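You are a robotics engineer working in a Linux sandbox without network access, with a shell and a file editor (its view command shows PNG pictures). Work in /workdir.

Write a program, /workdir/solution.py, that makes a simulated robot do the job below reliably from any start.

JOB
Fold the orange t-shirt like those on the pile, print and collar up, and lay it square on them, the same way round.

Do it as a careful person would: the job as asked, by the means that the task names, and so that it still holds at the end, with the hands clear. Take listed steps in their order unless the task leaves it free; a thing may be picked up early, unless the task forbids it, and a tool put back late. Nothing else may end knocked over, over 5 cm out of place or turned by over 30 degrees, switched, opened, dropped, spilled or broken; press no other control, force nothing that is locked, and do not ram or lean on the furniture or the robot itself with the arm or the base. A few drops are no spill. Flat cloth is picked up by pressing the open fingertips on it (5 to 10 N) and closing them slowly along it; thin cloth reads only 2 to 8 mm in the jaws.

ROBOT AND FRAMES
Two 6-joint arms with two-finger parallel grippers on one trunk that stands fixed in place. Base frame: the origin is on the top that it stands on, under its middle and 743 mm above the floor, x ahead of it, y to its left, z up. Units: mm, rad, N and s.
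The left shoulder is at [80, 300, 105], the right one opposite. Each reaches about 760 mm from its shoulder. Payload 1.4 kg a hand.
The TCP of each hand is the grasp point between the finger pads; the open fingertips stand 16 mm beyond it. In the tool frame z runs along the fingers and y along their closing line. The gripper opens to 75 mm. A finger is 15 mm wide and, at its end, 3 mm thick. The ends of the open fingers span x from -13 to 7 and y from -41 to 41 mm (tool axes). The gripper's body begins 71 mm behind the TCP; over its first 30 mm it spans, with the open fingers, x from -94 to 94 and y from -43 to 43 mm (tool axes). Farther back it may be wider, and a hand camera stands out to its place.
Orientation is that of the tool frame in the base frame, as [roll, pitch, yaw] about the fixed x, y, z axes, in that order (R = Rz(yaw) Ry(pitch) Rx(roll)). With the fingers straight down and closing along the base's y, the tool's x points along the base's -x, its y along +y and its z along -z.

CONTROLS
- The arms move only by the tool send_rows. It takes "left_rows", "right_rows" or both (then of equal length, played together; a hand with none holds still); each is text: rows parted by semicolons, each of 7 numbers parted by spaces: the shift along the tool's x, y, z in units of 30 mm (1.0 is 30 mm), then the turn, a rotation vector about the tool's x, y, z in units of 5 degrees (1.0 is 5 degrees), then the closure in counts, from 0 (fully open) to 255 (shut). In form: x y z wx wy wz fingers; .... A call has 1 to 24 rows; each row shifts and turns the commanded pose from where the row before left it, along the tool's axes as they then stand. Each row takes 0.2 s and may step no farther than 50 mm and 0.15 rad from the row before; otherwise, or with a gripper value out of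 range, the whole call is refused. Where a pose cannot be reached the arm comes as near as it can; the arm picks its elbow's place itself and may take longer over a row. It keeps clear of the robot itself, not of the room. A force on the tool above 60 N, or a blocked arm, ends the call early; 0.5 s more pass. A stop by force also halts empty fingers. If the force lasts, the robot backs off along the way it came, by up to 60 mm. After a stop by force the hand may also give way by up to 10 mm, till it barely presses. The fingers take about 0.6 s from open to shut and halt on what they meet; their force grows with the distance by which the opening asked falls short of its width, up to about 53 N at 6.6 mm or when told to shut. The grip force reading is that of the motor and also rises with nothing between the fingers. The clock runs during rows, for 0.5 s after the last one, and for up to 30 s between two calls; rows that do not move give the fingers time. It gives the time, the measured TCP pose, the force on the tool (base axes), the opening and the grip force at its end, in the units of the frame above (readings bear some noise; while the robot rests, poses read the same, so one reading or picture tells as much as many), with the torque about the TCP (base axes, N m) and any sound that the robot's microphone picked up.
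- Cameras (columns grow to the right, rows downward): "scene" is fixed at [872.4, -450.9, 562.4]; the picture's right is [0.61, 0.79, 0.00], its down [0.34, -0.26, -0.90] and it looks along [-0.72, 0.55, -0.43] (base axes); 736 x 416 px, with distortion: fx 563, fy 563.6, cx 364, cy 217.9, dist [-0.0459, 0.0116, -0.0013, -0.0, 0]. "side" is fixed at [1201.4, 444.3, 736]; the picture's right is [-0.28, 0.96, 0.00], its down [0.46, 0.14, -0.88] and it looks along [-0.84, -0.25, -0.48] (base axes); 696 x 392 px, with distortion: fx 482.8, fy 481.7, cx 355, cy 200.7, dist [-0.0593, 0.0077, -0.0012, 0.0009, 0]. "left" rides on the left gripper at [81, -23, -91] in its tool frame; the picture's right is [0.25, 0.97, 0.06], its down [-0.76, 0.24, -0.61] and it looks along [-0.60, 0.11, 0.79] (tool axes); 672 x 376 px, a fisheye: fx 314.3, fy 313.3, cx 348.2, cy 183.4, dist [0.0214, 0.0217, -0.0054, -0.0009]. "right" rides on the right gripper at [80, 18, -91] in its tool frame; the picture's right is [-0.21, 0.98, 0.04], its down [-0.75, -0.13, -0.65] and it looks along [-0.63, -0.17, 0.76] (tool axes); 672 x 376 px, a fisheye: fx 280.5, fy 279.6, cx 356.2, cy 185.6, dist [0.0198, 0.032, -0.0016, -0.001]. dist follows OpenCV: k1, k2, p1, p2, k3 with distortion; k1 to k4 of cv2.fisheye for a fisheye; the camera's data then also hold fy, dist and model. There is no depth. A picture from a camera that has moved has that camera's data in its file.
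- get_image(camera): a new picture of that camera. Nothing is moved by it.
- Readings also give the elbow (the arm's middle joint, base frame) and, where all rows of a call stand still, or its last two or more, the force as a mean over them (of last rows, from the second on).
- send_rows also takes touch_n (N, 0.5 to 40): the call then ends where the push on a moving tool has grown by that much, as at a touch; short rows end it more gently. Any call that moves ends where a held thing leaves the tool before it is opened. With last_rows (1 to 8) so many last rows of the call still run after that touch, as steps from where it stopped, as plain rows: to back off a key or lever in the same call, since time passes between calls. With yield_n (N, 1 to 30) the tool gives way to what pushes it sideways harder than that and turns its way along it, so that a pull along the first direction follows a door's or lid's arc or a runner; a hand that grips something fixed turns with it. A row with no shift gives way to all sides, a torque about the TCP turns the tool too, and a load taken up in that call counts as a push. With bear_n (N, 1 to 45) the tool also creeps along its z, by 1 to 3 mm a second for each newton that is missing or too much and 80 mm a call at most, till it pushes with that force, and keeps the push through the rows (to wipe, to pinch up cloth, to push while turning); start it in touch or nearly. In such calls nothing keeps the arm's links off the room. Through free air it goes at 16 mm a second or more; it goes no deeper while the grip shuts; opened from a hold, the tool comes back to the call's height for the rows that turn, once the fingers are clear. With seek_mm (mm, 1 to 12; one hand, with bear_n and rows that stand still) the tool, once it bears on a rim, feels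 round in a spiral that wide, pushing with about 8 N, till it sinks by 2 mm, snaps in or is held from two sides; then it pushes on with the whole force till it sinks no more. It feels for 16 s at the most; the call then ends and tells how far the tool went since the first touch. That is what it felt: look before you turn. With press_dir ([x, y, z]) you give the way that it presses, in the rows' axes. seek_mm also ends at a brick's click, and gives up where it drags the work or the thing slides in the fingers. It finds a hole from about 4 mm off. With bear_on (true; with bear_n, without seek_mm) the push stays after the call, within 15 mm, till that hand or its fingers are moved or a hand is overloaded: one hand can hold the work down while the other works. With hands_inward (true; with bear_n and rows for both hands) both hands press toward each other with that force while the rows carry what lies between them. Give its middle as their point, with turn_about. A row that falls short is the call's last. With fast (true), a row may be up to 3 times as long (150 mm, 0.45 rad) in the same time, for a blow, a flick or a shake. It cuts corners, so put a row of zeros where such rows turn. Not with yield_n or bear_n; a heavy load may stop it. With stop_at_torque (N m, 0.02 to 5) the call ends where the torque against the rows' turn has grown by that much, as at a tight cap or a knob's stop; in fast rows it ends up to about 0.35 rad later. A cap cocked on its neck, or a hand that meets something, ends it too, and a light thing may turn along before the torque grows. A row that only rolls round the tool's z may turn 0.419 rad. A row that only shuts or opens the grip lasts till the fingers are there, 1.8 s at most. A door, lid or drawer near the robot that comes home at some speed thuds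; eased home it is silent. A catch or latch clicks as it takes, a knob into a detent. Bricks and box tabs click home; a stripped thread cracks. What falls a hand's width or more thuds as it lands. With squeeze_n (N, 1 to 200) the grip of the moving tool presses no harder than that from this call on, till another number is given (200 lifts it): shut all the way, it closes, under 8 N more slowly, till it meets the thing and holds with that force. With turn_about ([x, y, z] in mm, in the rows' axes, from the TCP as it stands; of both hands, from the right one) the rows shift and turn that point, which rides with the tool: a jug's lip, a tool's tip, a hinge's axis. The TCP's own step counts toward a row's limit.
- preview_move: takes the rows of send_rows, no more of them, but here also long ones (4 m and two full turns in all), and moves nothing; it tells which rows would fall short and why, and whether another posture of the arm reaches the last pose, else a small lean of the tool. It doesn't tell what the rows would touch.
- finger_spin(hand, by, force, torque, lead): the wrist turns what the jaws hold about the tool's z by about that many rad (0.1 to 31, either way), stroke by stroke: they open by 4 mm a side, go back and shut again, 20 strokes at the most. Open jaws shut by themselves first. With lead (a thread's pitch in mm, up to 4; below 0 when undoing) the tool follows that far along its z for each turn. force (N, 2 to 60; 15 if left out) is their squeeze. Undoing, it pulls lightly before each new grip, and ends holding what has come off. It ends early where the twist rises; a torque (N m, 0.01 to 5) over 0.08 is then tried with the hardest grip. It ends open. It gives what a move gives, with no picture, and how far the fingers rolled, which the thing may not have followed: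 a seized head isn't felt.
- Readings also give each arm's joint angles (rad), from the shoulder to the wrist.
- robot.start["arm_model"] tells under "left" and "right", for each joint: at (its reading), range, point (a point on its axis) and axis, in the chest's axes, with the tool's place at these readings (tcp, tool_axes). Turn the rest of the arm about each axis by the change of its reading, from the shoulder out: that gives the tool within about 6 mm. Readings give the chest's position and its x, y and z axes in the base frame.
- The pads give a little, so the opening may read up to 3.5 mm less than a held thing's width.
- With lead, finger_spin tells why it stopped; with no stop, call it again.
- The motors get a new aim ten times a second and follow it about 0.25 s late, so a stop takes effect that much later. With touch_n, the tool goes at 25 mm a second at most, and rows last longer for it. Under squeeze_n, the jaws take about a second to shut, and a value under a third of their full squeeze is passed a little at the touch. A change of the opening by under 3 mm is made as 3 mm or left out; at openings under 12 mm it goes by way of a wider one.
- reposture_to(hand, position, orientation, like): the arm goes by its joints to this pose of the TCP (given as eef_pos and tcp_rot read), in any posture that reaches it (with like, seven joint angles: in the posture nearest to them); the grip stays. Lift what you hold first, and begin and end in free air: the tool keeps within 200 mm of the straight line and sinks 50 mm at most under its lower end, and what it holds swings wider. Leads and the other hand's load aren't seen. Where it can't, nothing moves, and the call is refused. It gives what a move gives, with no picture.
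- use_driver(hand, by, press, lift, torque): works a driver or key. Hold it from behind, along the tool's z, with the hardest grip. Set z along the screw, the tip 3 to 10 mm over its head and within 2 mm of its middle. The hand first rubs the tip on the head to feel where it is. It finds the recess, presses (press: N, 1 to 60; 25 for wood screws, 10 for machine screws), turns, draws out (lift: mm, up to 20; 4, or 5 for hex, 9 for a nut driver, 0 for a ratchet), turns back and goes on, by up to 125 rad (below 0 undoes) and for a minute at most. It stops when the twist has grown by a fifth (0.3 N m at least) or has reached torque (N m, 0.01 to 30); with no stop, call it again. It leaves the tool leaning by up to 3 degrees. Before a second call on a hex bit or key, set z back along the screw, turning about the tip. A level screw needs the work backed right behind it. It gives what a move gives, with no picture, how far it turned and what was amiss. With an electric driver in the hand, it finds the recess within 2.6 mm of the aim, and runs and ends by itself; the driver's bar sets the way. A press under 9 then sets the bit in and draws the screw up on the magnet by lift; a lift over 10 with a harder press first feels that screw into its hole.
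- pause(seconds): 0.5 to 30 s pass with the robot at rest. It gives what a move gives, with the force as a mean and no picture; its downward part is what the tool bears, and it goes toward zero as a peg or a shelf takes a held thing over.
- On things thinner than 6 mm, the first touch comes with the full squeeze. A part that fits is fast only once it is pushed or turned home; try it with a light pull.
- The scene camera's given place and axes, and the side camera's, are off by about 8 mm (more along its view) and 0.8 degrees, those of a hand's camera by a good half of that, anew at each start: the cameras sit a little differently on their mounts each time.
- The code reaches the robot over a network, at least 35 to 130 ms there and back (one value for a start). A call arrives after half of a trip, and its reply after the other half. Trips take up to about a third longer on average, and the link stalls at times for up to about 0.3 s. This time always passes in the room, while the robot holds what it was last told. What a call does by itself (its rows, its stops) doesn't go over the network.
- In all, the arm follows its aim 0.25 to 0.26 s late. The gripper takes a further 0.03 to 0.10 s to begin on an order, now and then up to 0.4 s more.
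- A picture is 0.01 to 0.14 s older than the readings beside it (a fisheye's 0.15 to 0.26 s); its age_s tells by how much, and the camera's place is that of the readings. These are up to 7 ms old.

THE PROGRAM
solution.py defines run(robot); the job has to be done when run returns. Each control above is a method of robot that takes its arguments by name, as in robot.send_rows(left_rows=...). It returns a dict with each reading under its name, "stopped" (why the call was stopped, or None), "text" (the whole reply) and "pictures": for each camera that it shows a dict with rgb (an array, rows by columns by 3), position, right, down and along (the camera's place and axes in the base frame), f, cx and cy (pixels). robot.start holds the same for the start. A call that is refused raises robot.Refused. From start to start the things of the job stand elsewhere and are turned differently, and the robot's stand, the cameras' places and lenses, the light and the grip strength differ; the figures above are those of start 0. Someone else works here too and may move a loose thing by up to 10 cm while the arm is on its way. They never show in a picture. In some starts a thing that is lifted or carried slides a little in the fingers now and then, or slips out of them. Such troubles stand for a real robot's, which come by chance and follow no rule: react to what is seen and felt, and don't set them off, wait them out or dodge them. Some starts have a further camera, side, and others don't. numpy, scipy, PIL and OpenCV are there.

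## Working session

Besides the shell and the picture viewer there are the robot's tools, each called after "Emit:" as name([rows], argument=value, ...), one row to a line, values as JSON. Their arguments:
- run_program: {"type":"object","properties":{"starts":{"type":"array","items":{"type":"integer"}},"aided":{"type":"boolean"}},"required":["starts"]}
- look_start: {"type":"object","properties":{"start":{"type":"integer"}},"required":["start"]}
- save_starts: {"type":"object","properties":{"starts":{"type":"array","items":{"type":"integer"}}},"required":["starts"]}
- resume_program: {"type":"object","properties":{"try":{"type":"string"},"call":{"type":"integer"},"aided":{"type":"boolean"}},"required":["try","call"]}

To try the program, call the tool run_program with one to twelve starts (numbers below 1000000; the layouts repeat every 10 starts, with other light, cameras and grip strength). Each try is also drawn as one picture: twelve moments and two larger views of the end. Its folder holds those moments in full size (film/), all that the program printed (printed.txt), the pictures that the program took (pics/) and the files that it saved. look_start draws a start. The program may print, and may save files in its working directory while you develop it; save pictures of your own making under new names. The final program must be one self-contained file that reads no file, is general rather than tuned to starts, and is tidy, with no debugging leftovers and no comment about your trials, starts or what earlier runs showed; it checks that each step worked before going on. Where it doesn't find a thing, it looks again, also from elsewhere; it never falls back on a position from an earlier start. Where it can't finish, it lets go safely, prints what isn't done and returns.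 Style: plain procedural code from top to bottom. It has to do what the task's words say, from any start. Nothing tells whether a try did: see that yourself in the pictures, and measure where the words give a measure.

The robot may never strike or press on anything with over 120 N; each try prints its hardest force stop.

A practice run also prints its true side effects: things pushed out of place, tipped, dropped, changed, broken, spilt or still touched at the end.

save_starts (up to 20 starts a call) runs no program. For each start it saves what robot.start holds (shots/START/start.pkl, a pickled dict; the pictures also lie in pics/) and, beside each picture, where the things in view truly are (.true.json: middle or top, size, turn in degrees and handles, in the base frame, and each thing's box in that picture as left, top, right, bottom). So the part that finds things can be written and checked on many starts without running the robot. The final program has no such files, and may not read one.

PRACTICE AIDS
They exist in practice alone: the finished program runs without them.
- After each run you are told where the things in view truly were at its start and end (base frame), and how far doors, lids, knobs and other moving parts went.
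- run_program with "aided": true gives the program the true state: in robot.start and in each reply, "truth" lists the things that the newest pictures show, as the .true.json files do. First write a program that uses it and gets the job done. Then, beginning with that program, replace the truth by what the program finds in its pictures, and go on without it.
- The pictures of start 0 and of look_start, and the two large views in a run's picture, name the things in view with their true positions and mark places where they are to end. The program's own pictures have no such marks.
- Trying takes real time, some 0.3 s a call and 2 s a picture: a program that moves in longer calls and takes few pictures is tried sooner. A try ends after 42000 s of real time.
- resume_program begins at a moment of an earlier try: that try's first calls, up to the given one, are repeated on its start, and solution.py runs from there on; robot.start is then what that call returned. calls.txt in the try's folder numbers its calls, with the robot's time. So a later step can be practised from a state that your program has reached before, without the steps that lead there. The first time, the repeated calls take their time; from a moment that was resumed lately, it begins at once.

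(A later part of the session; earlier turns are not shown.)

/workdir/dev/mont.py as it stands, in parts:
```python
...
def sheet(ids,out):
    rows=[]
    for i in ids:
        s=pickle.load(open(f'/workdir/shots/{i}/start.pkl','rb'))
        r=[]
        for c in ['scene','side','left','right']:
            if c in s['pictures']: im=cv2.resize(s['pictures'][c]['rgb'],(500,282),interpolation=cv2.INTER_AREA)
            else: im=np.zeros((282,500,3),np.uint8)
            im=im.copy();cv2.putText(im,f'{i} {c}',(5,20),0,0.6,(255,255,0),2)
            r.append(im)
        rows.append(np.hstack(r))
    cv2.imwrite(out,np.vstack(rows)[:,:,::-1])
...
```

View /workdir/v/a.jpg

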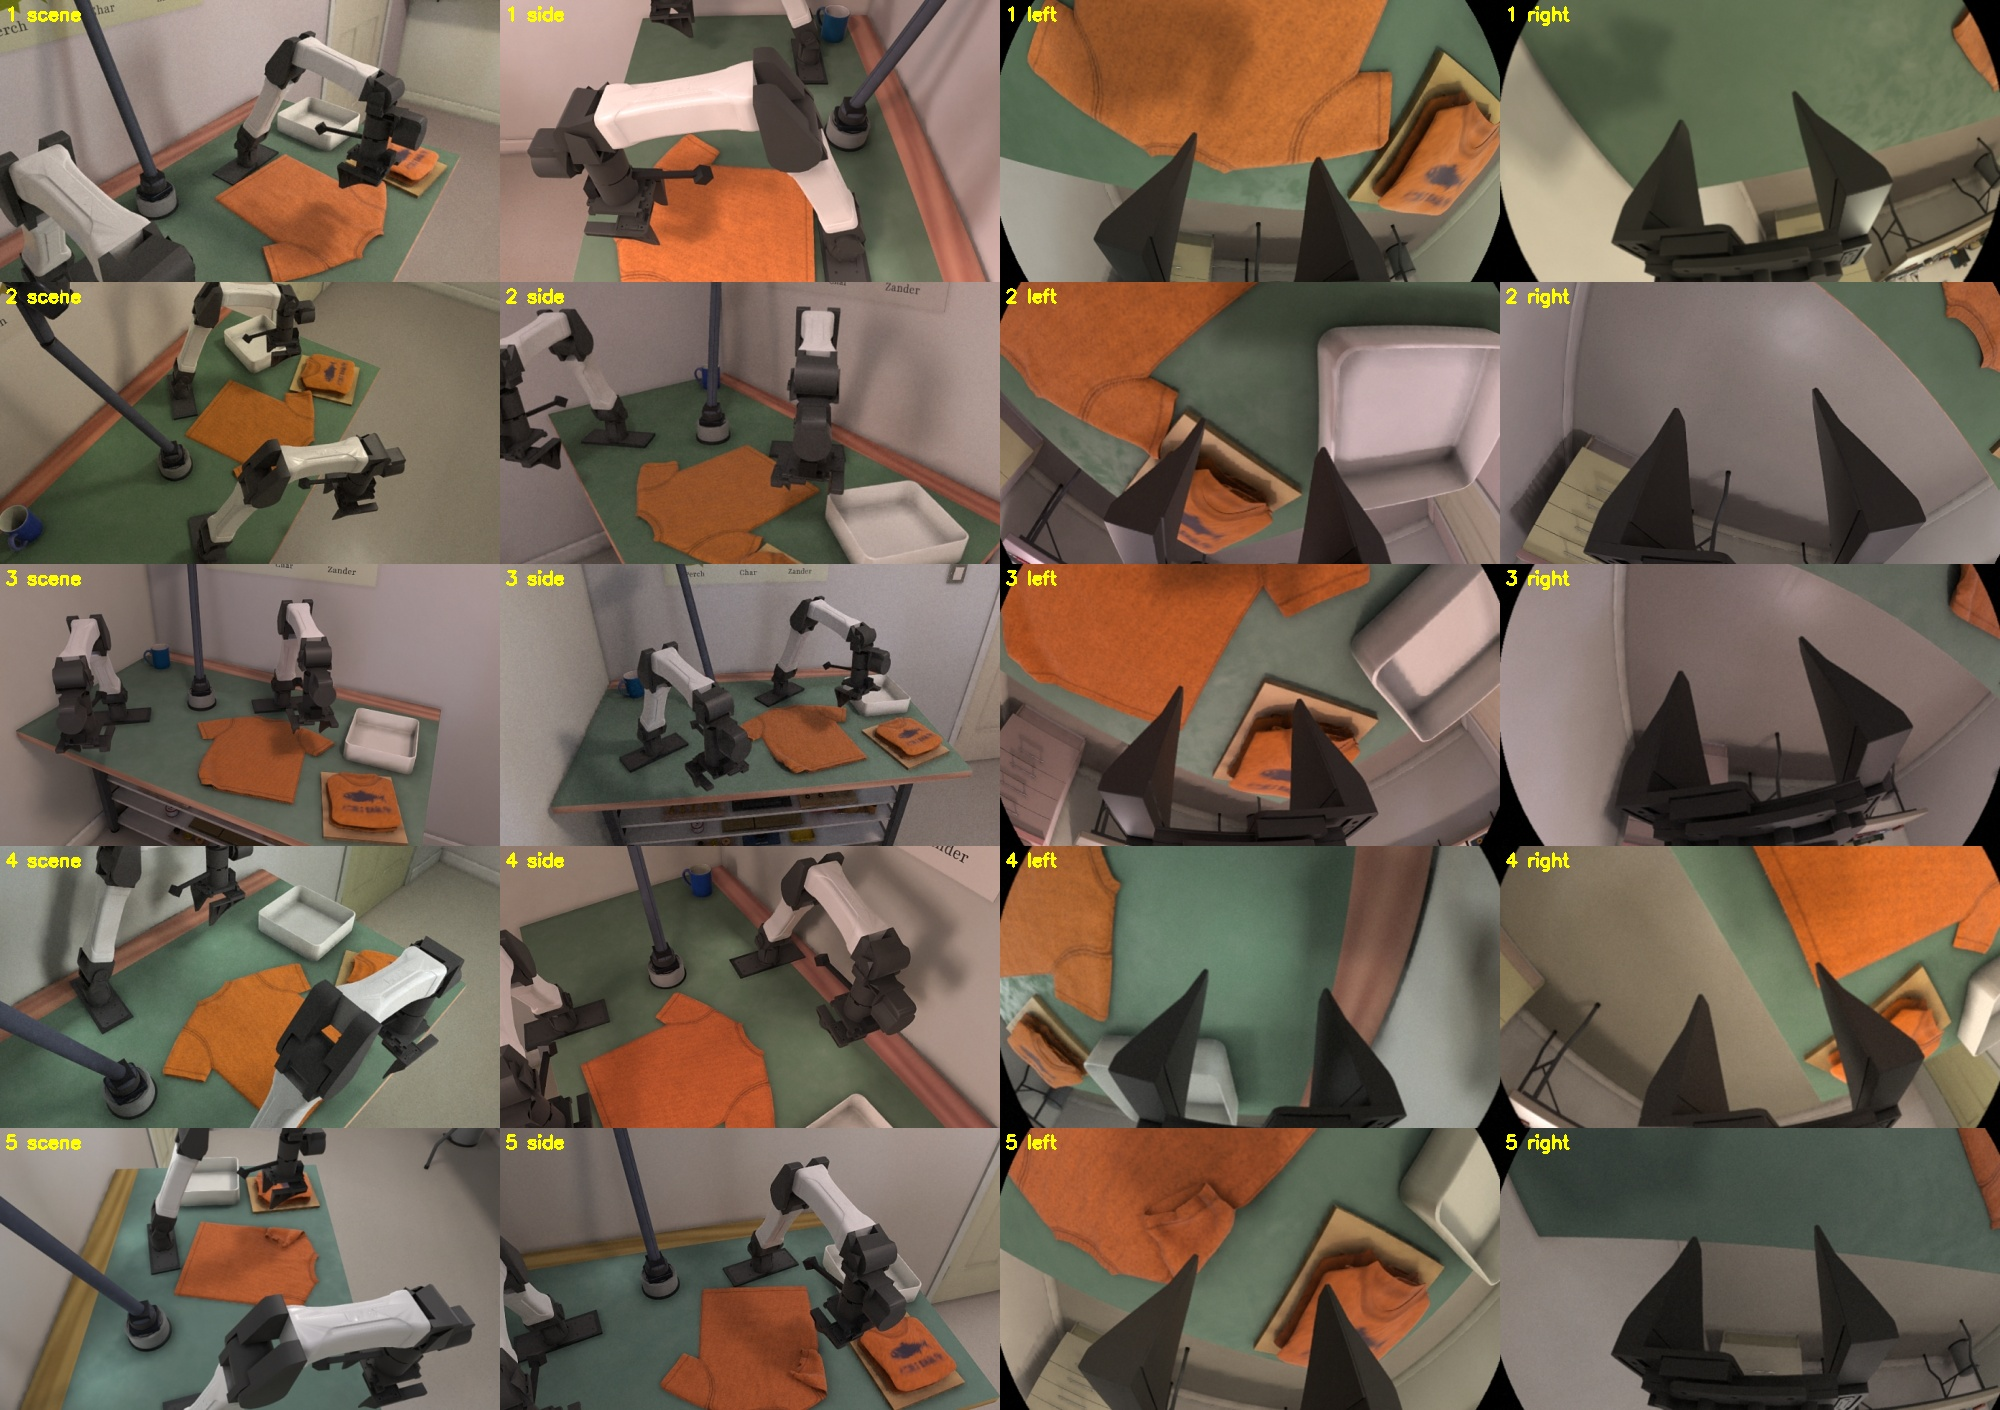

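View /workdir/v/b.jpg

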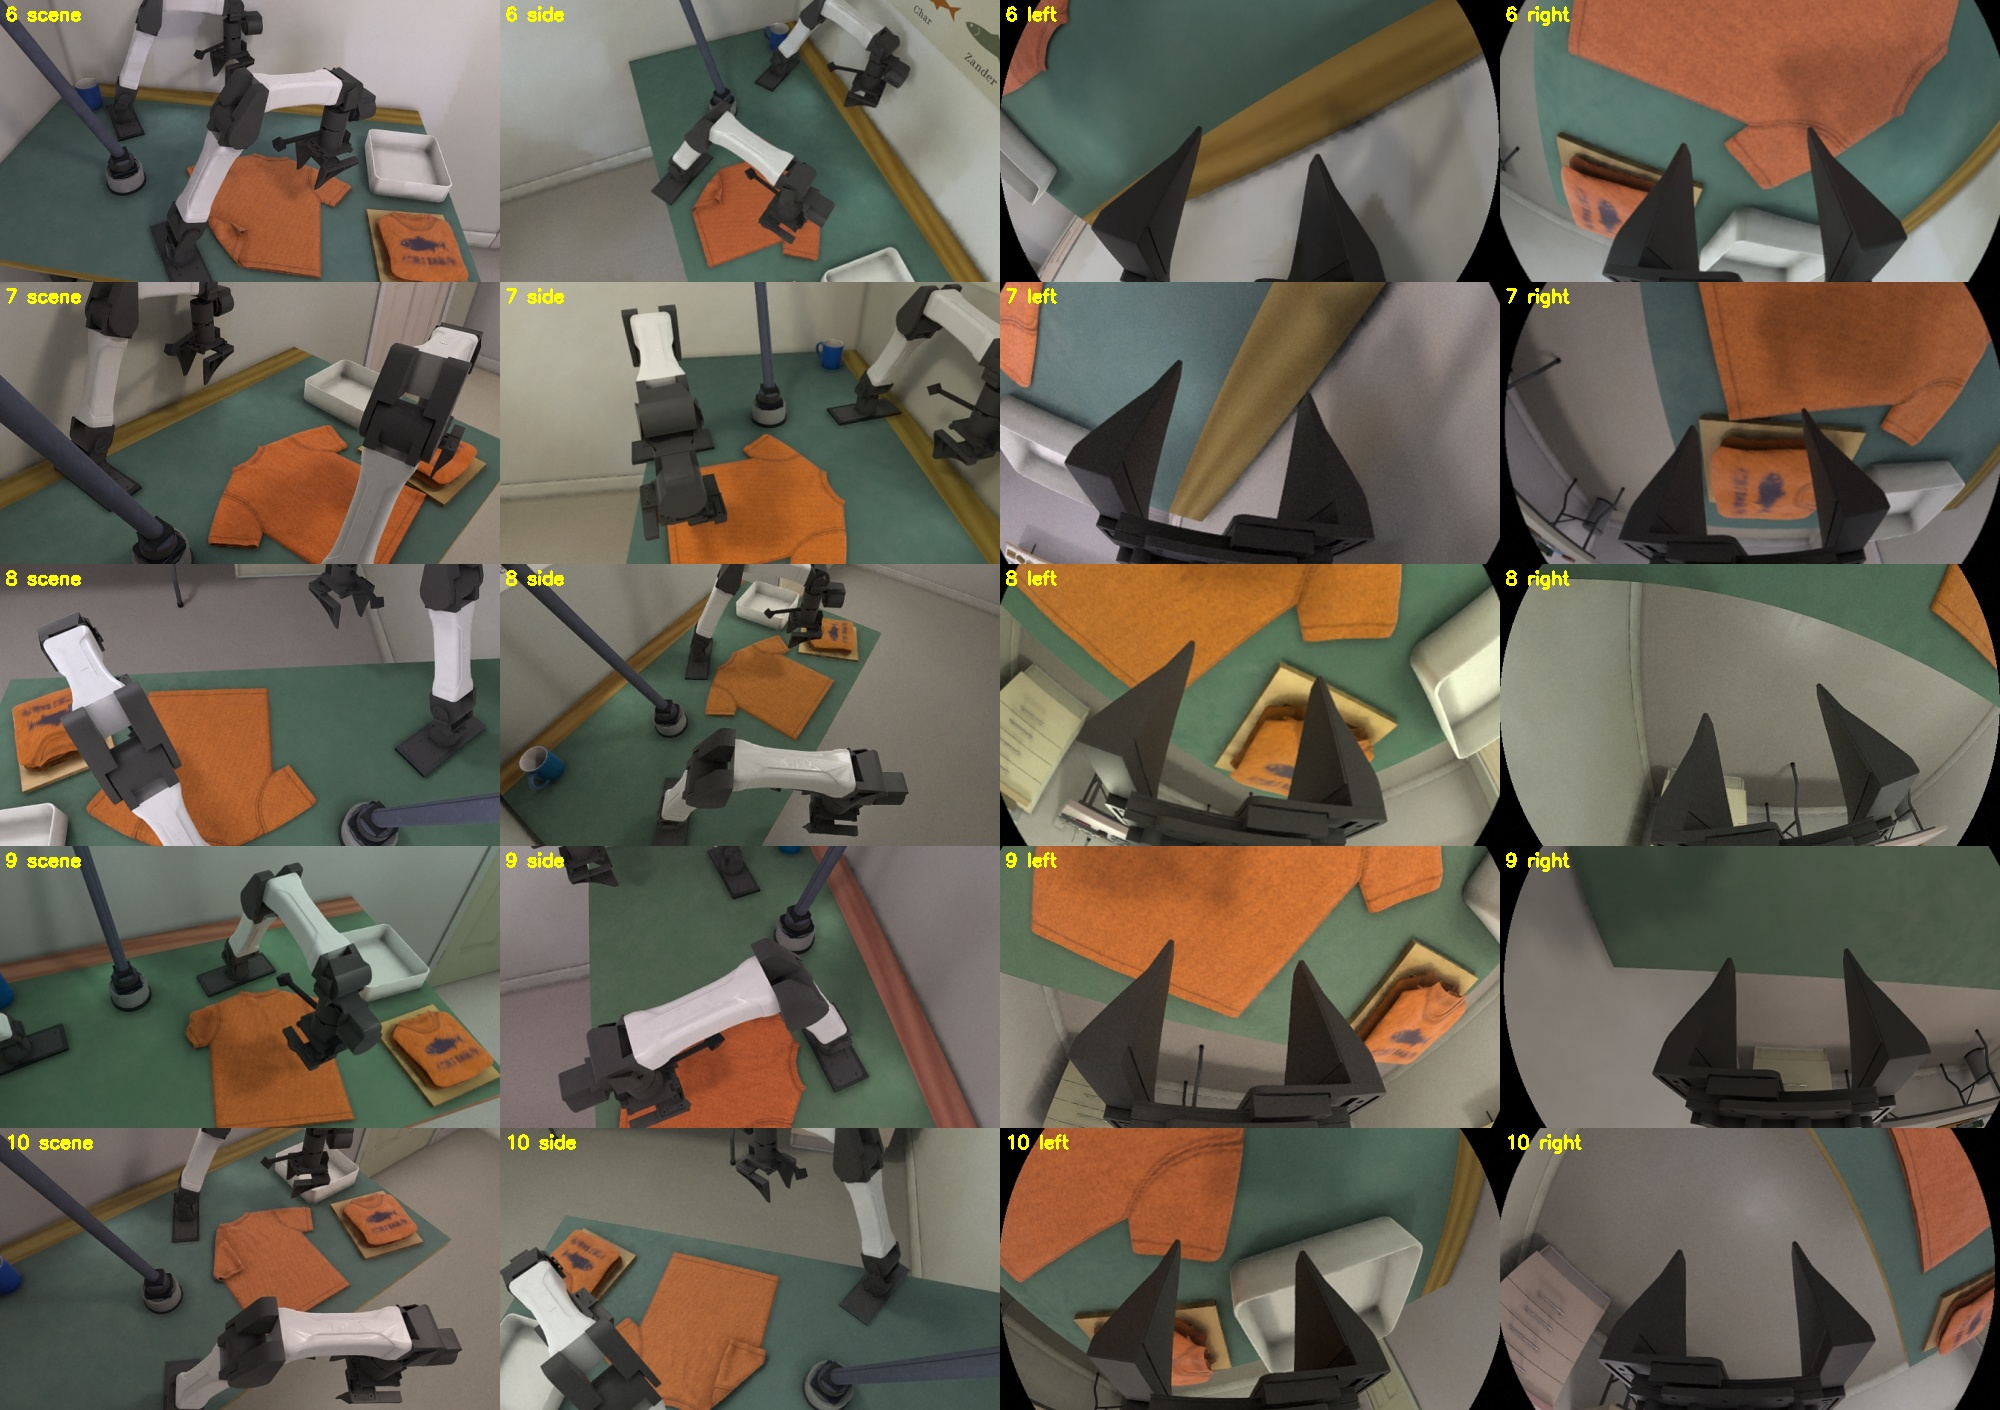

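```bash
cd /workdir; cat > dev/cam.py <<'E'
import numpy as np,cv2,pickle,json,glob
def project(p,P):
    R=np.array([p['right'],p['down'],p['along']],float)
    q=(P-np.asarray(p['position']))@R.T
    d=np.asarray(p['dist'],float)
    if p['model']=='fisheye':
        r=np.hypot(q[...,0],q[...,1])+1e-9; t=np.arctan2(r,q[...,2]); t2=t*t
        s=t*(1+t2*(d[0]+t2*(d[1]+t2*(d[2]+t2*d[3]))))/r
        x,y=q[...,0]*s,q[...,1]*s; ok=t<1.15
    else:
        z=np.maximum(q[...,2],1e-6);a,b=q[...,0]/z,q[...,1]/z; r2=a*a+b*b
        k=1+r2*(d[0]+r2*(d[1]+r2*d[4]))
        x=a*k+2*d[2]*a*b+d[3]*(r2+2*a*a); y=b*k+d[2]*(r2+2*b*b)+2*d[3]*a*b; ok=(q[...,2]>0)&(r2<1.5)
    return np.stack([p['f']*x+p['cx'],p['fy']*y+p['cy']],-1),ok
def top(p,z,x0=-100,x1=850,y0=-750,y1=800,res=2):
    X,Y=np.meshgrid(np.arange(x1,x0,-res),np.arange(y1,y0,-res),indexing='ij')
    uv,ok=project(p,np.stack([X,Y,X*0+z],-1).astype(float))
    uv[~ok]=-10
    return cv2.remap(p['rgb'],uv[...,0].astype('f4'),uv[...,1].astype('f4'),cv2.INTER_LINEAR)
def truth(i):
    seen={}
    for f in glob.glob(f'/workdir/shots/{i}/pics/*.true.json'):
        for t in json.load(open(f))['things']: seen[(t['name'],t['centre'][2])]=t
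    o={}
    for k in sorted(seen): o[k[0]]=seen[k]
    return o
def start(i): return pickle.load(open(f'/workdir/shots/{i}/start.pkl','rb'))
E
cat > dev/t1.py <<'E'
from cam import *
ims=[]
for i in range(10):
    t=truth(i);z=t['shirt board']['foot_top_z'][0]
    L=[]
    for j in (i,i+10):
        s=start(j)
        for c in ('scene','side'):
            if c in s['pictures']: L.append(top(s['pictures'][c],z,res=2.5))
    L=np.array(L).astype(float)
    sat=(L.max(-1)-L.min(-1))/(L.max(-1)+30)+1e-3*(L.max(-1)>0)
    w=sat[...,None]**2*(L.max(-1,keepdims=True)>0)
    w=np.minimum(w,0.03)
    im=((L*w).sum(0)/(w.sum(0)+1e-9)).astype('u1')
    px=lambda P:(int((800-P[1])/2.5),int((850-P[0])/2.5))
    for c in t['orange club t-shirt']['own_corners']+[t['orange club t-shirt']['neck']]+t['folded club t-shirt']['corners']: cv2.circle(im,px(c),3,(0,255,255),-1)
    for y in(300,-300):
        cv2.circle(im,px((60,y)),5,(255,255,0),-1);cv2.circle(im,px((60,y)),int(500/2.5),(255,255,0),1);cv2.circle(im,px((60,y)),int(680/2.5),(255,0,0),1)
    cv2.putText(im,str(i),(5,25),0,1,(255,255,255),2)
    ims.append(im)
ims+= [ims[0]*0]*2
cv2.imwrite('/workdir/v/a.jpg',np.vstack([np.hstack(ims[k:k+3]) for k in (0,3,6,9)])[:,:,::-1])
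print([ 'side' in start(i)['pictures'] for i in range(20)])
for i in range(20):
    s=start(i);print(i,s['left_eef_pos'],s['right_eef_pos'],[(c,p['rgb'].shape[:2],p['f'],p['model'][0],p['position'].round().tolist()) for c,p in s['pictures'].items() if c!='side'])
E
cd dev; python3 t1.py
```

```text
[True, True, True, True, True, True, True, True, True, True, True, True, True, True, True, True, True, True, True, True]
0 [397.3, 296.6, 103.1] [399.1, -295.9, 117.1] [('scene', (416, 736), 563.0, 'r', [872.0, -451.0, 562.0]), ('right', (376, 672), 280.5, 'f', [320.0, -279.0, 211.0]), ('left', (376, 672), 314.3, 'f', [318.0, 273.0, 196.0])]
1 [397.7, 296.5, 111.5] [398.3, -296.4, 118.5] [('scene', (416, 736), 551.9, 'r', [689.0, -419.0, 669.0]), ('right', (376, 672), 279.0, 'f', [325.0, -278.0, 216.0]), ('left', (376, 672), 296.7, 'f', [315.0, 277.0, 208.0])]
2 [396.3, 296.9, 112.3] [398.6, -296.3, 118.7] [('scene', (416, 736), 546.4, 'r', [98.0, -653.0, 1051.0]), ('right', (376, 672), 312.9, 'f', [320.0, -277.0, 216.0]), ('left', (376, 672), 310.7, 'f', [316.0, 273.0, 209.0])]
3 [398.3, 296.2, 118.2] [398.0, -296.4, 118.5] [('scene', (416, 736), 574.3, 'r', [1303.0, 15.0, 769.0]), ('right', (376, 672), 286.7, 'f', [323.0, -277.0, 216.0]), ('left', (376, 672), 308.4, 'f', [316.0, 277.0, 216.0])]
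4 [399.0, 296.8, 110.5] [399.0, -296.2, 118.4] [('scene', (416, 736), 563.0, 'r', [-17.0, -449.0, 770.0]), ('right', (376, 672), 294.7, 'f', [318.0, -280.0, 217.0]), ('left', (376, 672), 290.7, 'f', [326.0, 278.0, 203.0])]
5 [398.9, 296.9, 119.0] [398.4, -296.5, 118.4] [('scene', (416, 736), 488.8, 'r', [147.0, -484.0, 757.0]), ('right', (376, 672), 304.0, 'f', [319.0, -276.0, 217.0]), ('left', (376, 672), 299.2, 'f', [318.0, 277.0, 213.0])]
6 [388.5, 220.0, 125.2] [398.5, -296.1, 118.1] [('scene', (416, 736), 557.4, 'r', [-42.0, -818.0, 779.0]), ('right', (376, 672), 300.0, 'f', [317.0, -282.0, 214.0]), ('left', (376, 672), 270.6, 'f', [308.0, 203.0, 218.0])]
7 [398.5, 296.1, 111.3] [398.1, -296.5, 118.2] [('scene', (416, 736), 551.9, 'r', [-206.0, -376.0, 641.0]), ('right', (376, 672), 276.0, 'f', [326.0, -277.0, 214.0]), ('left', (376, 672), 307.0, 'f', [315.0, 284.0, 208.0])]
8 [397.9, 296.2, 111.5] [398.1, -296.6, 118.6] [('scene', (416, 736), 563.0, 'r', [-61.0, 287.0, 776.0]), ('right', (376, 672), 283.4, 'f', [312.0, -288.0, 219.0]), ('left', (376, 672), 303.2, 'f', [327.0, 277.0, 204.0])]
9 [397.8, 296.1, 111.7] [398.7, -295.9, 118.4] [('scene', (416, 736), 557.4, 'r', [750.0, -45.0, 789.0]), ('right', (376, 672), 288.8, 'f', [320.0, -285.0, 215.0]), ('left', (376, 672), 307.4, 'f', [325.0, 278.0, 206.0])]
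10 [397.5, 296.3, 103.4] [399.1, -296.0, 117.5] [('scene', (416, 736), 486.6, 'r', [206.0, -462.0, 806.0]), ('right', (376, 672), 285.2, 'f', [317.0, -279.0, 214.0]), ('left', (376, 672), 289.3, 'f', [324.0, 285.0, 197.0])]
11 [397.4, 296.6, 111.6] [398.8, -296.4, 118.3] [('scene', (416, 736), 557.4, 'r', [682.0, -398.0, 691.0]), ('right', (376, 672), 310.5, 'f', [319.0, -285.0, 213.0]), ('left', (376, 672), 309.0, 'f', [322.0, 281.0, 209.0])]
12 [396.7, 297.0, 112.9] [398.7, -296.2, 119.2] [('scene', (416, 736), 537.7, 'r', [98.0, -502.0, 701.0]), ('right', (376, 672), 293.0, 'f', [322.0, -287.0, 218.0]), ('left', (376, 672), 303.9, 'f', [325.0, 284.0, 206.0])]
13 [398.3, 296.0, 118.2] [397.8, -296.4, 118.6] [('scene', (416, 736), 546.4, 'r', [968.0, 292.0, 558.0]), ('right', (376, 672), 326.3, 'f', [317.0, -284.0, 214.0]), ('left', (376, 672), 294.0, 'f', [323.0, 278.0, 215.0])]
14 [398.6, 296.7, 110.4] [398.8, -296.1, 118.3] [('scene', (416, 736), 551.9, 'r', [805.0, 43.0, 736.0]), ('right', (376, 672), 285.0, 'f', [318.0, -277.0, 215.0]), ('left', (376, 672), 300.9, 'f', [318.0, 281.0, 206.0])]
15 [398.7, 296.9, 119.0] [398.2, -296.3, 118.3] [('scene', (416, 736), 546.4, 'r', [863.0, -266.0, 613.0]), ('right', (376, 672), 286.3, 'f', [316.0, -275.0, 217.0]), ('left', (376, 672), 313.2, 'f', [324.0, 286.0, 211.0])]
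16 [388.4, 220.0, 125.1] [398.6, -296.0, 118.1] [('scene', (416, 736), 557.4, 'r', [-187.0, -83.0, 640.0]), ('right', (376, 672), 296.4, 'f', [322.0, -275.0, 213.0]), ('left', (376, 672), 298.6, 'f', [310.0, 209.0, 218.0])]
17 [398.1, 296.1, 111.8] [398.1, -296.6, 118.5] [('scene', (416, 736), 546.4, 'r', [890.0, -240.0, 580.0]), ('right', (376, 672), 297.5, 'f', [317.0, -283.0, 218.0]), ('left', (376, 672), 313.8, 'f', [314.0, 281.0, 208.0])]
18 [398.0, 296.3, 111.2] [398.0, -296.6, 118.2] [('scene', (416, 736), 428.0, 'r', [223.0, -453.0, 761.0]), ('right', (376, 672), 325.4, 'f', [324.0, -281.0, 215.0]), ('left', (376, 672), 317.2, 'f', [318.0, 274.0, 206.0])]
19 [397.7, 295.8, 111.7] [398.7, -295.8, 118.7] [('scene', (416, 736), 551.9, 'r', [43.0, 666.0, 1061.0]), ('right', (376, 672), 325.4, 'f', [325.0, -286.0, 213.0]), ('left', (376, 672), 324.2, 'f', [318.0, 275.0, 209.0])]
```

View /workdir/v/a.jpg

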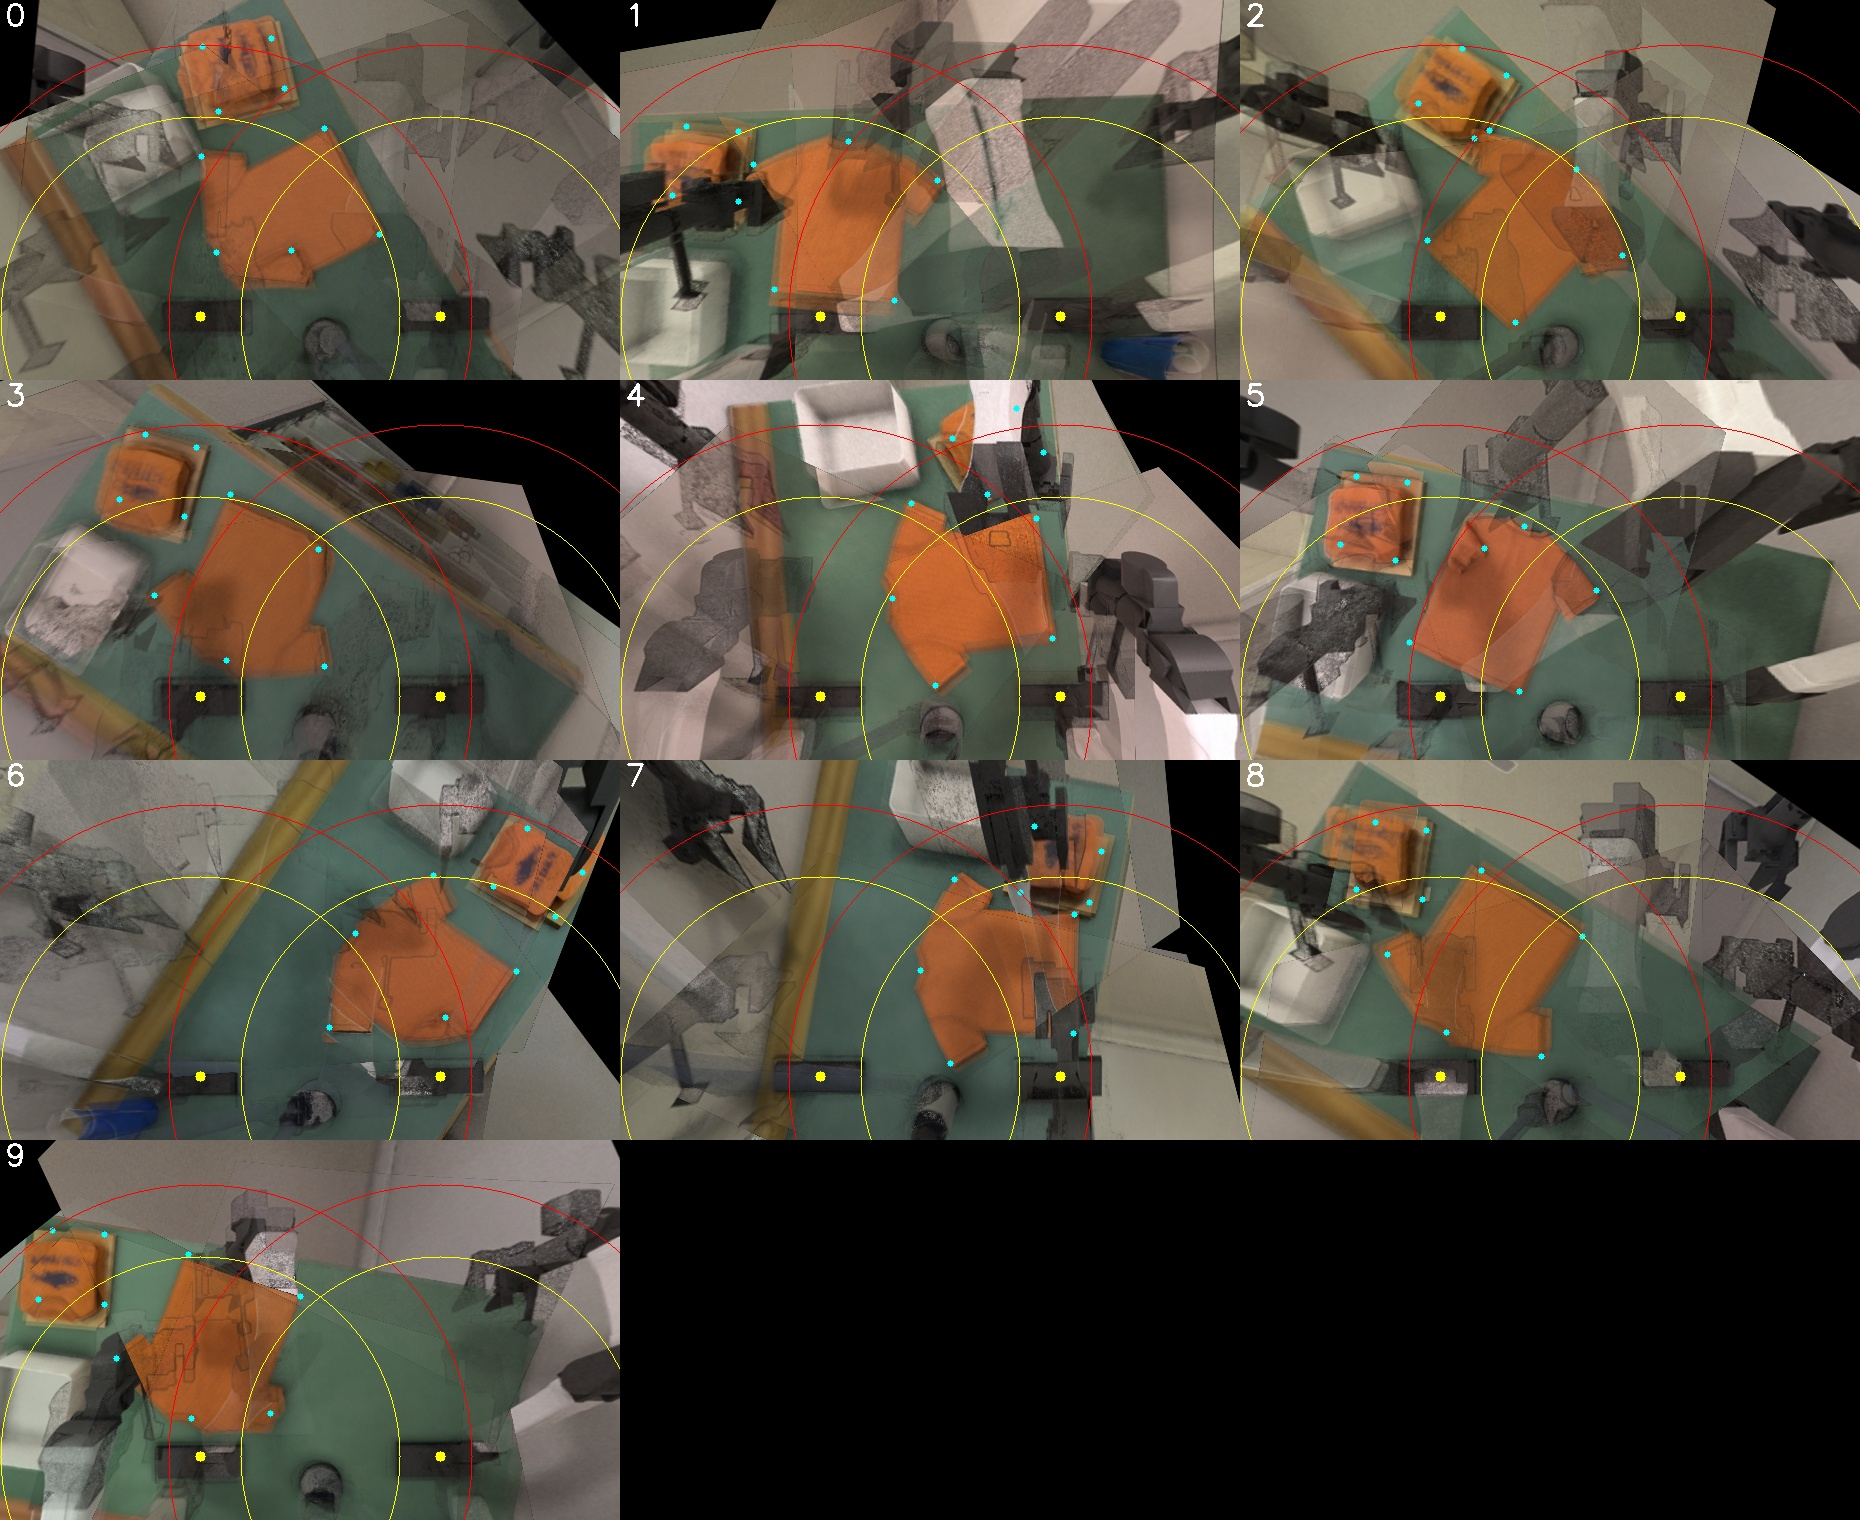

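```bash
cd /workdir; cat > solution.py <<'E'
import numpy as np, time, pickle
from scipy.spatial.transform import Rotation as Rot

def pose(r,h): return np.array(r[h+'_eef_pos'],float), Rot.from_euler('xyz',r[h+'_tcp_rot']).as_matrix()
def down(yaw): return Rot.from_euler('z',yaw).as_matrix()@np.diag([-1.,1,-1])
def rows(p,R,p1,R1,g,n=None):
    rv=Rot.from_matrix(R.T@R1).as_rotvec()
    n=n or int(max(1,np.ceil(np.linalg.norm(p1-p)/35),np.ceil(np.linalg.norm(rv)/0.13)))
    out=[]
    for i in range(n):
        Ri=R@Rot.from_rotvec(rv*i/n).as_matrix()
        out.append(' '.join('%.4f'%v for v in [*(Ri.T@(p1-p)/n/30),*(np.degrees(rv)/n/5)])+' %d'%g)
    return ';'.join(out)
def run(robot):
    def show(tag,r):
        print('==',tag,time.time()-t0); print(r['text']); print({k:v for k,v in r.items() if k not in('text','pictures')}.keys(), list(r.get('pictures',{})));
        for t in r.get('truth',[]):
            if 'orange' in t['name']: print(t)
        return r
    t0=time.time()
    print([a for a in dir(robot) if not a.startswith('_')])
    r=robot.start
    show('prev',robot.preview_move(right_rows='0 0 0 0 0 0 0;0 0 -5 0 0 0 0'))
    r=show('zero',robot.send_rows(right_rows='0 0 0 0 0 0 0'))
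    p,R=pose(r,'right')
    p1=np.array([440,-215,50.]);R1=down(0.1+np.pi/2)
    r=show('move',robot.send_rows(right_rows=rows(p,R,p1,R1,0)))
    show('prev',robot.preview_move(right_rows='0 0 0 0 0 0 0;0 0 -8 0 0 0 0'))
    r=show('zero',robot.send_rows(right_rows='0 0 0 0 0 0 0'))
    r=show('touch',robot.send_rows(right_rows=';'.join(['0 0 0.2 0 0 0 0']*9),touch_n=5))
    r=show('bear',robot.send_rows(right_rows=';'.join(['0 0 0 0 0 0 0']*4+['0 0 0 0 0 0 %d'%g for g in np.linspace(25,255,10)]),bear_n=7))
    r=show('lift',robot.send_rows(right_rows=';'.join(['0 0 -0.6 0 0 0 255']*5)))
    r=show('img',robot.get_image(camera='side'))
    r=show('pause',robot.pause(seconds=1))
    r=show('open',robot.send_rows(right_rows='0 0 0 0 0 0 0'))
E
```

```text
(no output)
```

Emit:
run_program(starts=[4], aided=true)

```text
start 4: the program ran to its end; ended at 21 s after 11 calls; force stops 0; side effects: none; picture: runs/002_start4/film.png
truly, at the start (base frame, mm): orange club t-shirt middle [327.0, -59.0, -1.0], its own corners (two of the hem, then the upper outer ends) [[504.0, -242.0, -1.0], [205.0, -282.0, -1.0], [86.0, 11.0, 0.0], [542.0, 72.0, 0.0]], the middle of its top edge [304.0, 120.0, -1.0], 100% lying open; shirt basket middle [671.0, 164.0, 30.0], turned 9.0 degrees; folded club t-shirt middle [671.0, -139.0, 38.0]; folded club t-shirt middle [666.0, -138.0, 19.0]; shirt board middle [667.0, -137.0, 3.0], turned 31.0 degrees
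truly, at the end (base frame, mm): orange club t-shirt middle [349.0, -81.0, 1.0], its own corners (two of the hem, then the upper outer ends) [[512.0, -252.0, -1.0], [253.0, -311.0, -1.0], [107.0, -30.0, 1.0], [550.0, 45.0, 0.0]], the middle of its top edge [315.0, 97.0, -1.0], 100% lying open; folded club t-shirt middle [671.0, -139.0, 38.0]; folded club t-shirt middle [666.0, -138.0, 19.0]; shirt board middle [667.0, -137.0, 3.0], turned 31.0 degrees; shirt basket middle [671.0, 164.0, 30.0], turned 9.0 degrees
[200.0, -251.8, 336.0]
chest position: [0.1, -0.0, 104.9]
chest axes: [[1.0, 0.0, 0.0], [0.0, 1.0, 0.0], [0.0, 0.0, 1.0]]
dict_keys(['stopped', 'clock', 'left_eef_pos', 'left_tcp_rot', 'left_ft_force', 'left_mean force', 'left_moment', 'left_gripper_width', 'left_grasp_force', 'left_joint angles', 'left_elbow', 'right_eef_pos', 'right_tcp_rot', 'right_ft_force', 'right_mean force', 'right_moment', 'right_gripper_width', 'right_grasp_force', 'right_joint angles', 'right_elbow', 'chest position', 'chest axes', 'truth']) []
{'name': 'orange club t-shirt', 'centre': [348.0, -79.0, 12.0], 'corners': [[273.0, -306.0, 0.0], [558.0, 32.0, 1.0], [362.0, 121.0, -1.0], [101.0, -41.0, 1.0]], 'top_z': 93.0, 'own_corners': [[459.0, -246.0, 42.0], [273.0, -306.0, 0.0], [107.0, -30.0, 1.0], [549.0, 42.0, 1.0]], 'lies_open': 0.92, 'neck': [315.0, 97.0, -1.0]}
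== open 117.9460756778717
clock: 20.5
left_eef_pos: [399.0, 296.4, 110.5]
left_tcp_rot: [-3.136, -0.014, -3.142]
left_ft_force: [-1.3, -0.5, -0.6]
left_mean force: [-0.13, -0.12, -0.13]
left_moment: [0.01, 0.06, -0.02]
left_gripper_width: 75.0
left_grasp_force: 0.0
left_joint angles: [0.007, 0.449, 0.0, 1.335, 1.374, 1.566, 0.007]
left_elbow: [193.9, 299.0, 343.2]
right_eef_pos: [442.0, -216.4, 85.3]
right_tcp_rot: [3.14, -0.014, -1.473]
right_ft_force: [0.4, -0.4, 0.4]
right_mean force: [1.14, 0.45, 0.28]
right_moment: [0.0, 0.0, 0.01]
right_gripper_width: 74.6
right_grasp_force: 0.0
right_joint angles: [0.332, 0.504, 0.0, 1.353, 1.29, 1.585, -1.337]
right_elbow: [198.9, -252.0, 336.1]
right joints allow a turn about the tool's z of: [3.491, -0.698]
chest position: [0.1, -0.0, 104.9]
chest axes: [[1.0, 0.0, 0.0], [0.0, 1.0, 0.0], [0.0, 0.0, 1.0]]
dict_keys(['stopped', 'clock', 'left_eef_pos', 'left_tcp_rot', 'left_ft_force', 'left_mean force', 'left_moment', 'left_gripper_width', 'left_grasp_force', 'left_joint angles', 'left_elbow', 'right_eef_pos', 'right_tcp_rot', 'right_ft_force', 'right_mean force', 'right_moment', 'right_gripper_width', 'right_grasp_force', 'right_joint angles', 'right_elbow', "right joints allow a turn about the tool's z of", 'chest position', 'chest axes', 'truth']) []
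{'name': 'orange club t-shirt', 'centre': [349.0, -81.0, 1.0], 'corners': [[253.0, -311.0, -1.0], [512.0, -252.0, -1.0], [550.0, 45.0, 0.0], [107.0, -30.0, 1.0]], 'top_z': 24.0, 'own_corners': [[512.0, -252.0, -1.0], [253.0, -311.0, -1.0], [107.0, -30.0, 1.0], [550.0, 45.0, 0.0]], 'lies_open': 1.0, 'neck': [315.0, 97.0, -1.0]}
```

```bash
cd /workdir; ls . *; 
```

```text
solution.py

.:
dev
pics
runs
shots
solution.py
start0
v

dev:
cam.py
mont.py
t1.py

pics:

runs:
002_start4

shots:
0
1
10
11
12
13
14
15
16
17
18
19
2
3
4
5
6
7
8
9

start0:
pics

v:
a.jpg
b.jpg
```

```bash
cd /workdir/runs/002_start4; ls . *; cat calls.txt | cut -c1-200; grep -v "^left_\|^chest\|dict_keys\|elbow" printed.txt | cut -c1-400; grep dict_keys printed.txt | sed 's/.*) //'
```

```text
calls.txt
film.png
printed.txt
solution.py

.:
calls.txt
film
film.png
pics
printed.txt
solution.py

film:
00_0s.png
01_0s.png
02_7s.png
03_7s.png
04_7s.png
05_7s.png
06_16s.png
07_16s.png
08_16s.png
09_16s.png
10_21s.png
11_21s.png

pics:
000_left.json
000_left.png
000_right.json
000_right.png
000_scene.json
000_scene.png
000_side.json
000_side.png
011_side.json
011_side.png
1 0.1 s preview_move
2 0.9 s send_rows
3 4.0 s send_rows
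4 4.1 s preview_move
5 4.9 s send_rows
6 7.5 s send_rows
7 16.1 s send_rows
8 17.7 s send_rows
9 17.7 s get_image
10 19.3 s pause
11 20.5 s send_rows
['Refused', 'start']
== prev 0.14405274391174316
right hand would fall short: row 2 (row 2: joint 4 at its end (1 is at the shoulder); short by 124.0 mm and 0.0 rad; no clear posture reaches the last pose from here; it does with the tool turned by [0.0, -0.524, 0.0] rad about the base axes)
{'name': 'orange club t-shirt', 'centre': [327.0, -59.0, -1.0], 'corners': [[205.0, -282.0, -1.0], [504.0, -242.0, -1.0], [542.0, 72.0, 0.0], [86.0, 11.0, 0.0]], 'top_z': 5.0, 'own_corners': [[504.0, -242.0, -1.0], [205.0, -282.0, -1.0], [86.0, 11.0, 0.0], [542.0, 72.0, 0.0]], 'lies_open': 1.0, 'neck': [304.0, 120.0, -1.0]}
== zero 0.6317193508148193
clock: 0.9
right_eef_pos: [399.1, -295.9, 118.4]
right_tcp_rot: [3.133, -0.028, -3.128]
right_ft_force: [0.1, 0.4, 0.3]
right_mean force: [-0.2, 0.05, -0.28]
right_moment: [0.01, 0.0, -0.01]
right_gripper_width: 75.0
right_grasp_force: 0.1
right_joint angles: [0.009, 0.464, 0.0, 1.283, 1.422, 1.562, -0.005]
right joints allow a turn about the tool's z of: [2.094, -2.094]
{'name': 'orange club t-shirt', 'centre': [327.0, -59.0, -1.0], 'corners': [[205.0, -282.0, -1.0], [504.0, -242.0, -1.0], [542.0, 72.0, 0.0], [86.0, 11.0, 0.0]], 'top_z': 5.0, 'own_corners': [[504.0, -242.0, -1.0], [205.0, -282.0, -1.0], [86.0, 11.0, 0.0], [542.0, 72.0, 0.0]], 'lies_open': 1.0, 'neck': [304.0, 120.0, -1.0]}
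== move 2.5380494594573975
clock: 4.0
right_eef_pos: [439.2, -215.2, 49.2]
right_tcp_rot: [3.133, -0.003, -1.478]
right_ft_force: [-0.7, -0.3, 0.1]
right_moment: [0.01, 0.07, -0.03]
right_gripper_width: 75.0
right_grasp_force: 0.0
right_joint angles: [0.33, 0.517, 0.0, 1.475, 1.161, 1.573, -1.332]
right joints allow a turn about the tool's z of: [3.491, -0.698]
{'name': 'orange club t-shirt', 'centre': [327.0, -59.0, -1.0], 'corners': [[205.0, -282.0, -1.0], [504.0, -242.0, -1.0], [542.0, 72.0, 0.0], [86.0, 11.0, 0.0]], 'top_z': 5.0, 'own_corners': [[504.0, -242.0, -1.0], [205.0, -282.0, -1.0], [86.0, 11.0, 0.0], [542.0, 72.0, 0.0]], 'lies_open': 1.0, 'neck': [304.0, 120.0, -1.0]}
== prev 2.643160343170166
right hand would fall short: row 2 (row 2: joint 4 at its end (1 is at the shoulder); short by 144.0 mm and 0.0 rad; no clear posture reaches the last pose from here; it does with the tool turned by [0.052, -0.524, 0.0] rad about the base axes)
{'name': 'orange club t-shirt', 'centre': [327.0, -59.0, -1.0], 'corners': [[205.0, -282.0, -1.0], [504.0, -242.0, -1.0], [542.0, 72.0, 0.0], [86.0, 11.0, 0.0]], 'top_z': 5.0, 'own_corners': [[504.0, -242.0, -1.0], [205.0, -282.0, -1.0], [86.0, 11.0, 0.0], [542.0, 72.0, 0.0]], 'lies_open': 1.0, 'neck': [304.0, 120.0, -1.0]}
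== zero 3.091221809387207
clock: 4.9
right_eef_pos: [438.9, -214.9, 49.5]
right_tcp_rot: [3.133, -0.003, -1.478]
right_ft_force: [-0.2, -0.2, -0.6]
right_mean force: [0.11, -0.53, -0.26]
right_moment: [0.03, 0.04, 0.02]
right_gripper_width: 75.0
right_grasp_force: 0.0
right_joint angles: [0.332, 0.517, 0.0, 1.475, 1.161, 1.571, -1.332]
right joints allow a turn about the tool's z of: [3.491, -0.698]
{'name': 'orange club t-shirt', 'centre': [327.0, -59.0, -1.0], 'corners': [[205.0, -282.0, -1.0], [504.0, -242.0, -1.0], [542.0, 72.0, 0.0], [86.0, 11.0, 0.0]], 'top_z': 5.0, 'own_corners': [[504.0, -242.0, -1.0], [205.0, -282.0, -1.0], [86.0, 11.0, 0.0], [542.0, 72.0, 0.0]], 'lies_open': 1.0, 'neck': [304.0, 120.0, -1.0]}
== touch 12.536229848861694
clock: 7.5
right_eef_pos: [439.9, -215.9, 19.1]
right_tcp_rot: [-3.138, 0.0, -1.48]
right_ft_force: [2.2, 0.3, 0.6]
right_moment: [-0.02, 0.01, 0.03]
right_gripper_width: 75.0
right_grasp_force: 0.1
right_joint angles: [0.328, 0.536, 0.0, 1.567, 1.033, 1.573, -1.333]
right joints allow a turn about the tool's z of: [3.491, -0.698]
stopped in row 8 (right hand): the force on the tool changed by as much as was asked; the commanded pose now lies on the row's line, as far along as the tool got
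{'name': 'orange club t-shirt', 'centre': [327.0, -59.0, -1.0], 'corners': [[205.0, -282.0, 1.0], [504.0, -242.0, 0.0], [542.0, 72.0, 1.0], [86.0, 11.0, 1.0]], 'top_z': 6.0, 'own_corners': [[504.0, -242.0, 0.0], [205.0, -282.0, 1.0], [86.0, 11.0, 1.0], [542.0, 72.0, 1.0]], 'lies_open': 1.0, 'neck': [304.0, 120.0, -1.0]}
== bear 91.62892937660217
clock: 16.1
right_eef_pos: [444.2, -216.2, 15.2]
right_tcp_rot: [-3.114, -0.007, -1.477]
right_ft_force: [-0.3, 0.2, 7.8]
right_mean force: [-0.4, 0.31, 6.87]
right_moment: [0.01, 0.04, 0.02]
right_gripper_width: 5.4
right_grasp_force: 7.0
right_joint angles: [0.33, 0.534, 0.0, 1.588, 0.993, 1.585, -1.335]
right joints allow a turn about the tool's z of: [3.491, -0.698]
{'name': 'orange club t-shirt', 'centre': [342.0, -70.0, 1.0], 'corners': [[250.0, -302.0, 0.0], [473.0, -242.0, 5.0], [352.0, 133.0, -1.0], [94.0, -34.0, 1.0]], 'top_z': 29.0, 'own_corners': [[473.0, -242.0, 5.0], [250.0, -302.0, 0.0], [100.0, -23.0, 1.0], [545.0, 67.0, 1.0]], 'lies_open': 0.98, 'neck': [305.0, 108.0, -1.0]}
== lift 103.61665749549866
clock: 17.7
right_eef_pos: [440.2, -215.8, 84.5]
right_tcp_rot: [3.135, -0.017, -1.471]
right_ft_force: [-2.0, -0.2, 0.3]
right_moment: [0.04, -0.06, 0.05]
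right_gripper_width: 5.2
right_grasp_force: 6.0
right_joint angles: [0.333, 0.504, 0.0, 1.354, 1.293, 1.587, -1.335]
right joints allow a turn about the tool's z of: [3.491, -0.698]
{'name': 'orange club t-shirt', 'centre': [348.0, -79.0, 12.0], 'corners': [[272.0, -306.0, 0.0], [557.0, 33.0, 1.0], [362.0, 121.0, -1.0], [101.0, -41.0, 1.0]], 'top_z': 93.0, 'own_corners': [[459.0, -246.0, 41.0], [272.0, -306.0, 0.0], [107.0, -30.0, 1.0], [549.0, 42.0, 1.0]], 'lies_open': 0.92, 'neck': [315.0, 97.0, -1.0]}
== img 104.59649729728699
taken
{'name': 'orange club t-shirt', 'centre': [348.0, -79.0, 12.0], 'corners': [[272.0, -306.0, 0.0], [558.0, 32.0, 1.0], [362.0, 121.0, -1.0], [101.0, -41.0, 1.0]], 'top_z': 93.0, 'own_corners': [[459.0, -246.0, 42.0], [272.0, -306.0, 0.0], [107.0, -30.0, 1.0], [549.0, 42.0, 1.0]], 'lies_open': 0.92, 'neck': [315.0, 97.0, -1.0]}
== pause 112.28692150115967
clock: 19.3
right_eef_pos: [441.7, -216.4, 85.2]
right_tcp_rot: [3.14, -0.014, -1.475]
right_ft_force: [-0.8, -0.8, -0.1]
right_mean force: [-0.28, -0.01, -0.46]
right_moment: [-0.01, -0.01, 0.02]
right_gripper_width: 5.2
right_grasp_force: 6.7
right_joint angles: [0.332, 0.504, 0.0, 1.353, 1.292, 1.585, -1.337]
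{'name': 'orange club t-shirt', 'centre': [348.0, -79.0, 12.0], 'corners': [[273.0, -306.0, 0.0], [558.0, 32.0, 1.0], [362.0, 121.0, -1.0], [101.0, -41.0, 1.0]], 'top_z': 93.0, 'own_corners': [[459.0, -246.0, 42.0], [273.0, -306.0, 0.0], [107.0, -30.0, 1.0], [549.0, 42.0, 1.0]], 'lies_open': 0.92, 'neck': [315.0, 97.0, -1.0]}
== open 117.9460756778717
clock: 20.5
right_eef_pos: [442.0, -216.4, 85.3]
right_tcp_rot: [3.14, -0.014, -1.473]
right_ft_force: [0.4, -0.4, 0.4]
right_mean force: [1.14, 0.45, 0.28]
right_moment: [0.0, 0.0, 0.01]
right_gripper_width: 74.6
right_grasp_force: 0.0
right_joint angles: [0.332, 0.504, 0.0, 1.353, 1.29, 1.585, -1.337]
right joints allow a turn about the tool's z of: [3.491, -0.698]
{'name': 'orange club t-shirt', 'centre': [349.0, -81.0, 1.0], 'corners': [[253.0, -311.0, -1.0], [512.0, -252.0, -1.0], [550.0, 45.0, 0.0], [107.0, -30.0, 1.0]], 'top_z': 24.0, 'own_corners': [[512.0, -252.0, -1.0], [253.0, -311.0, -1.0], [107.0, -30.0, 1.0], [550.0, 45.0, 0.0]], 'lies_open': 1.0, 'neck': [315.0, 97.0, -1.0]}
[]
[]
[]
[]
[]
[]
[]
[]
['side']
[]
[]
```

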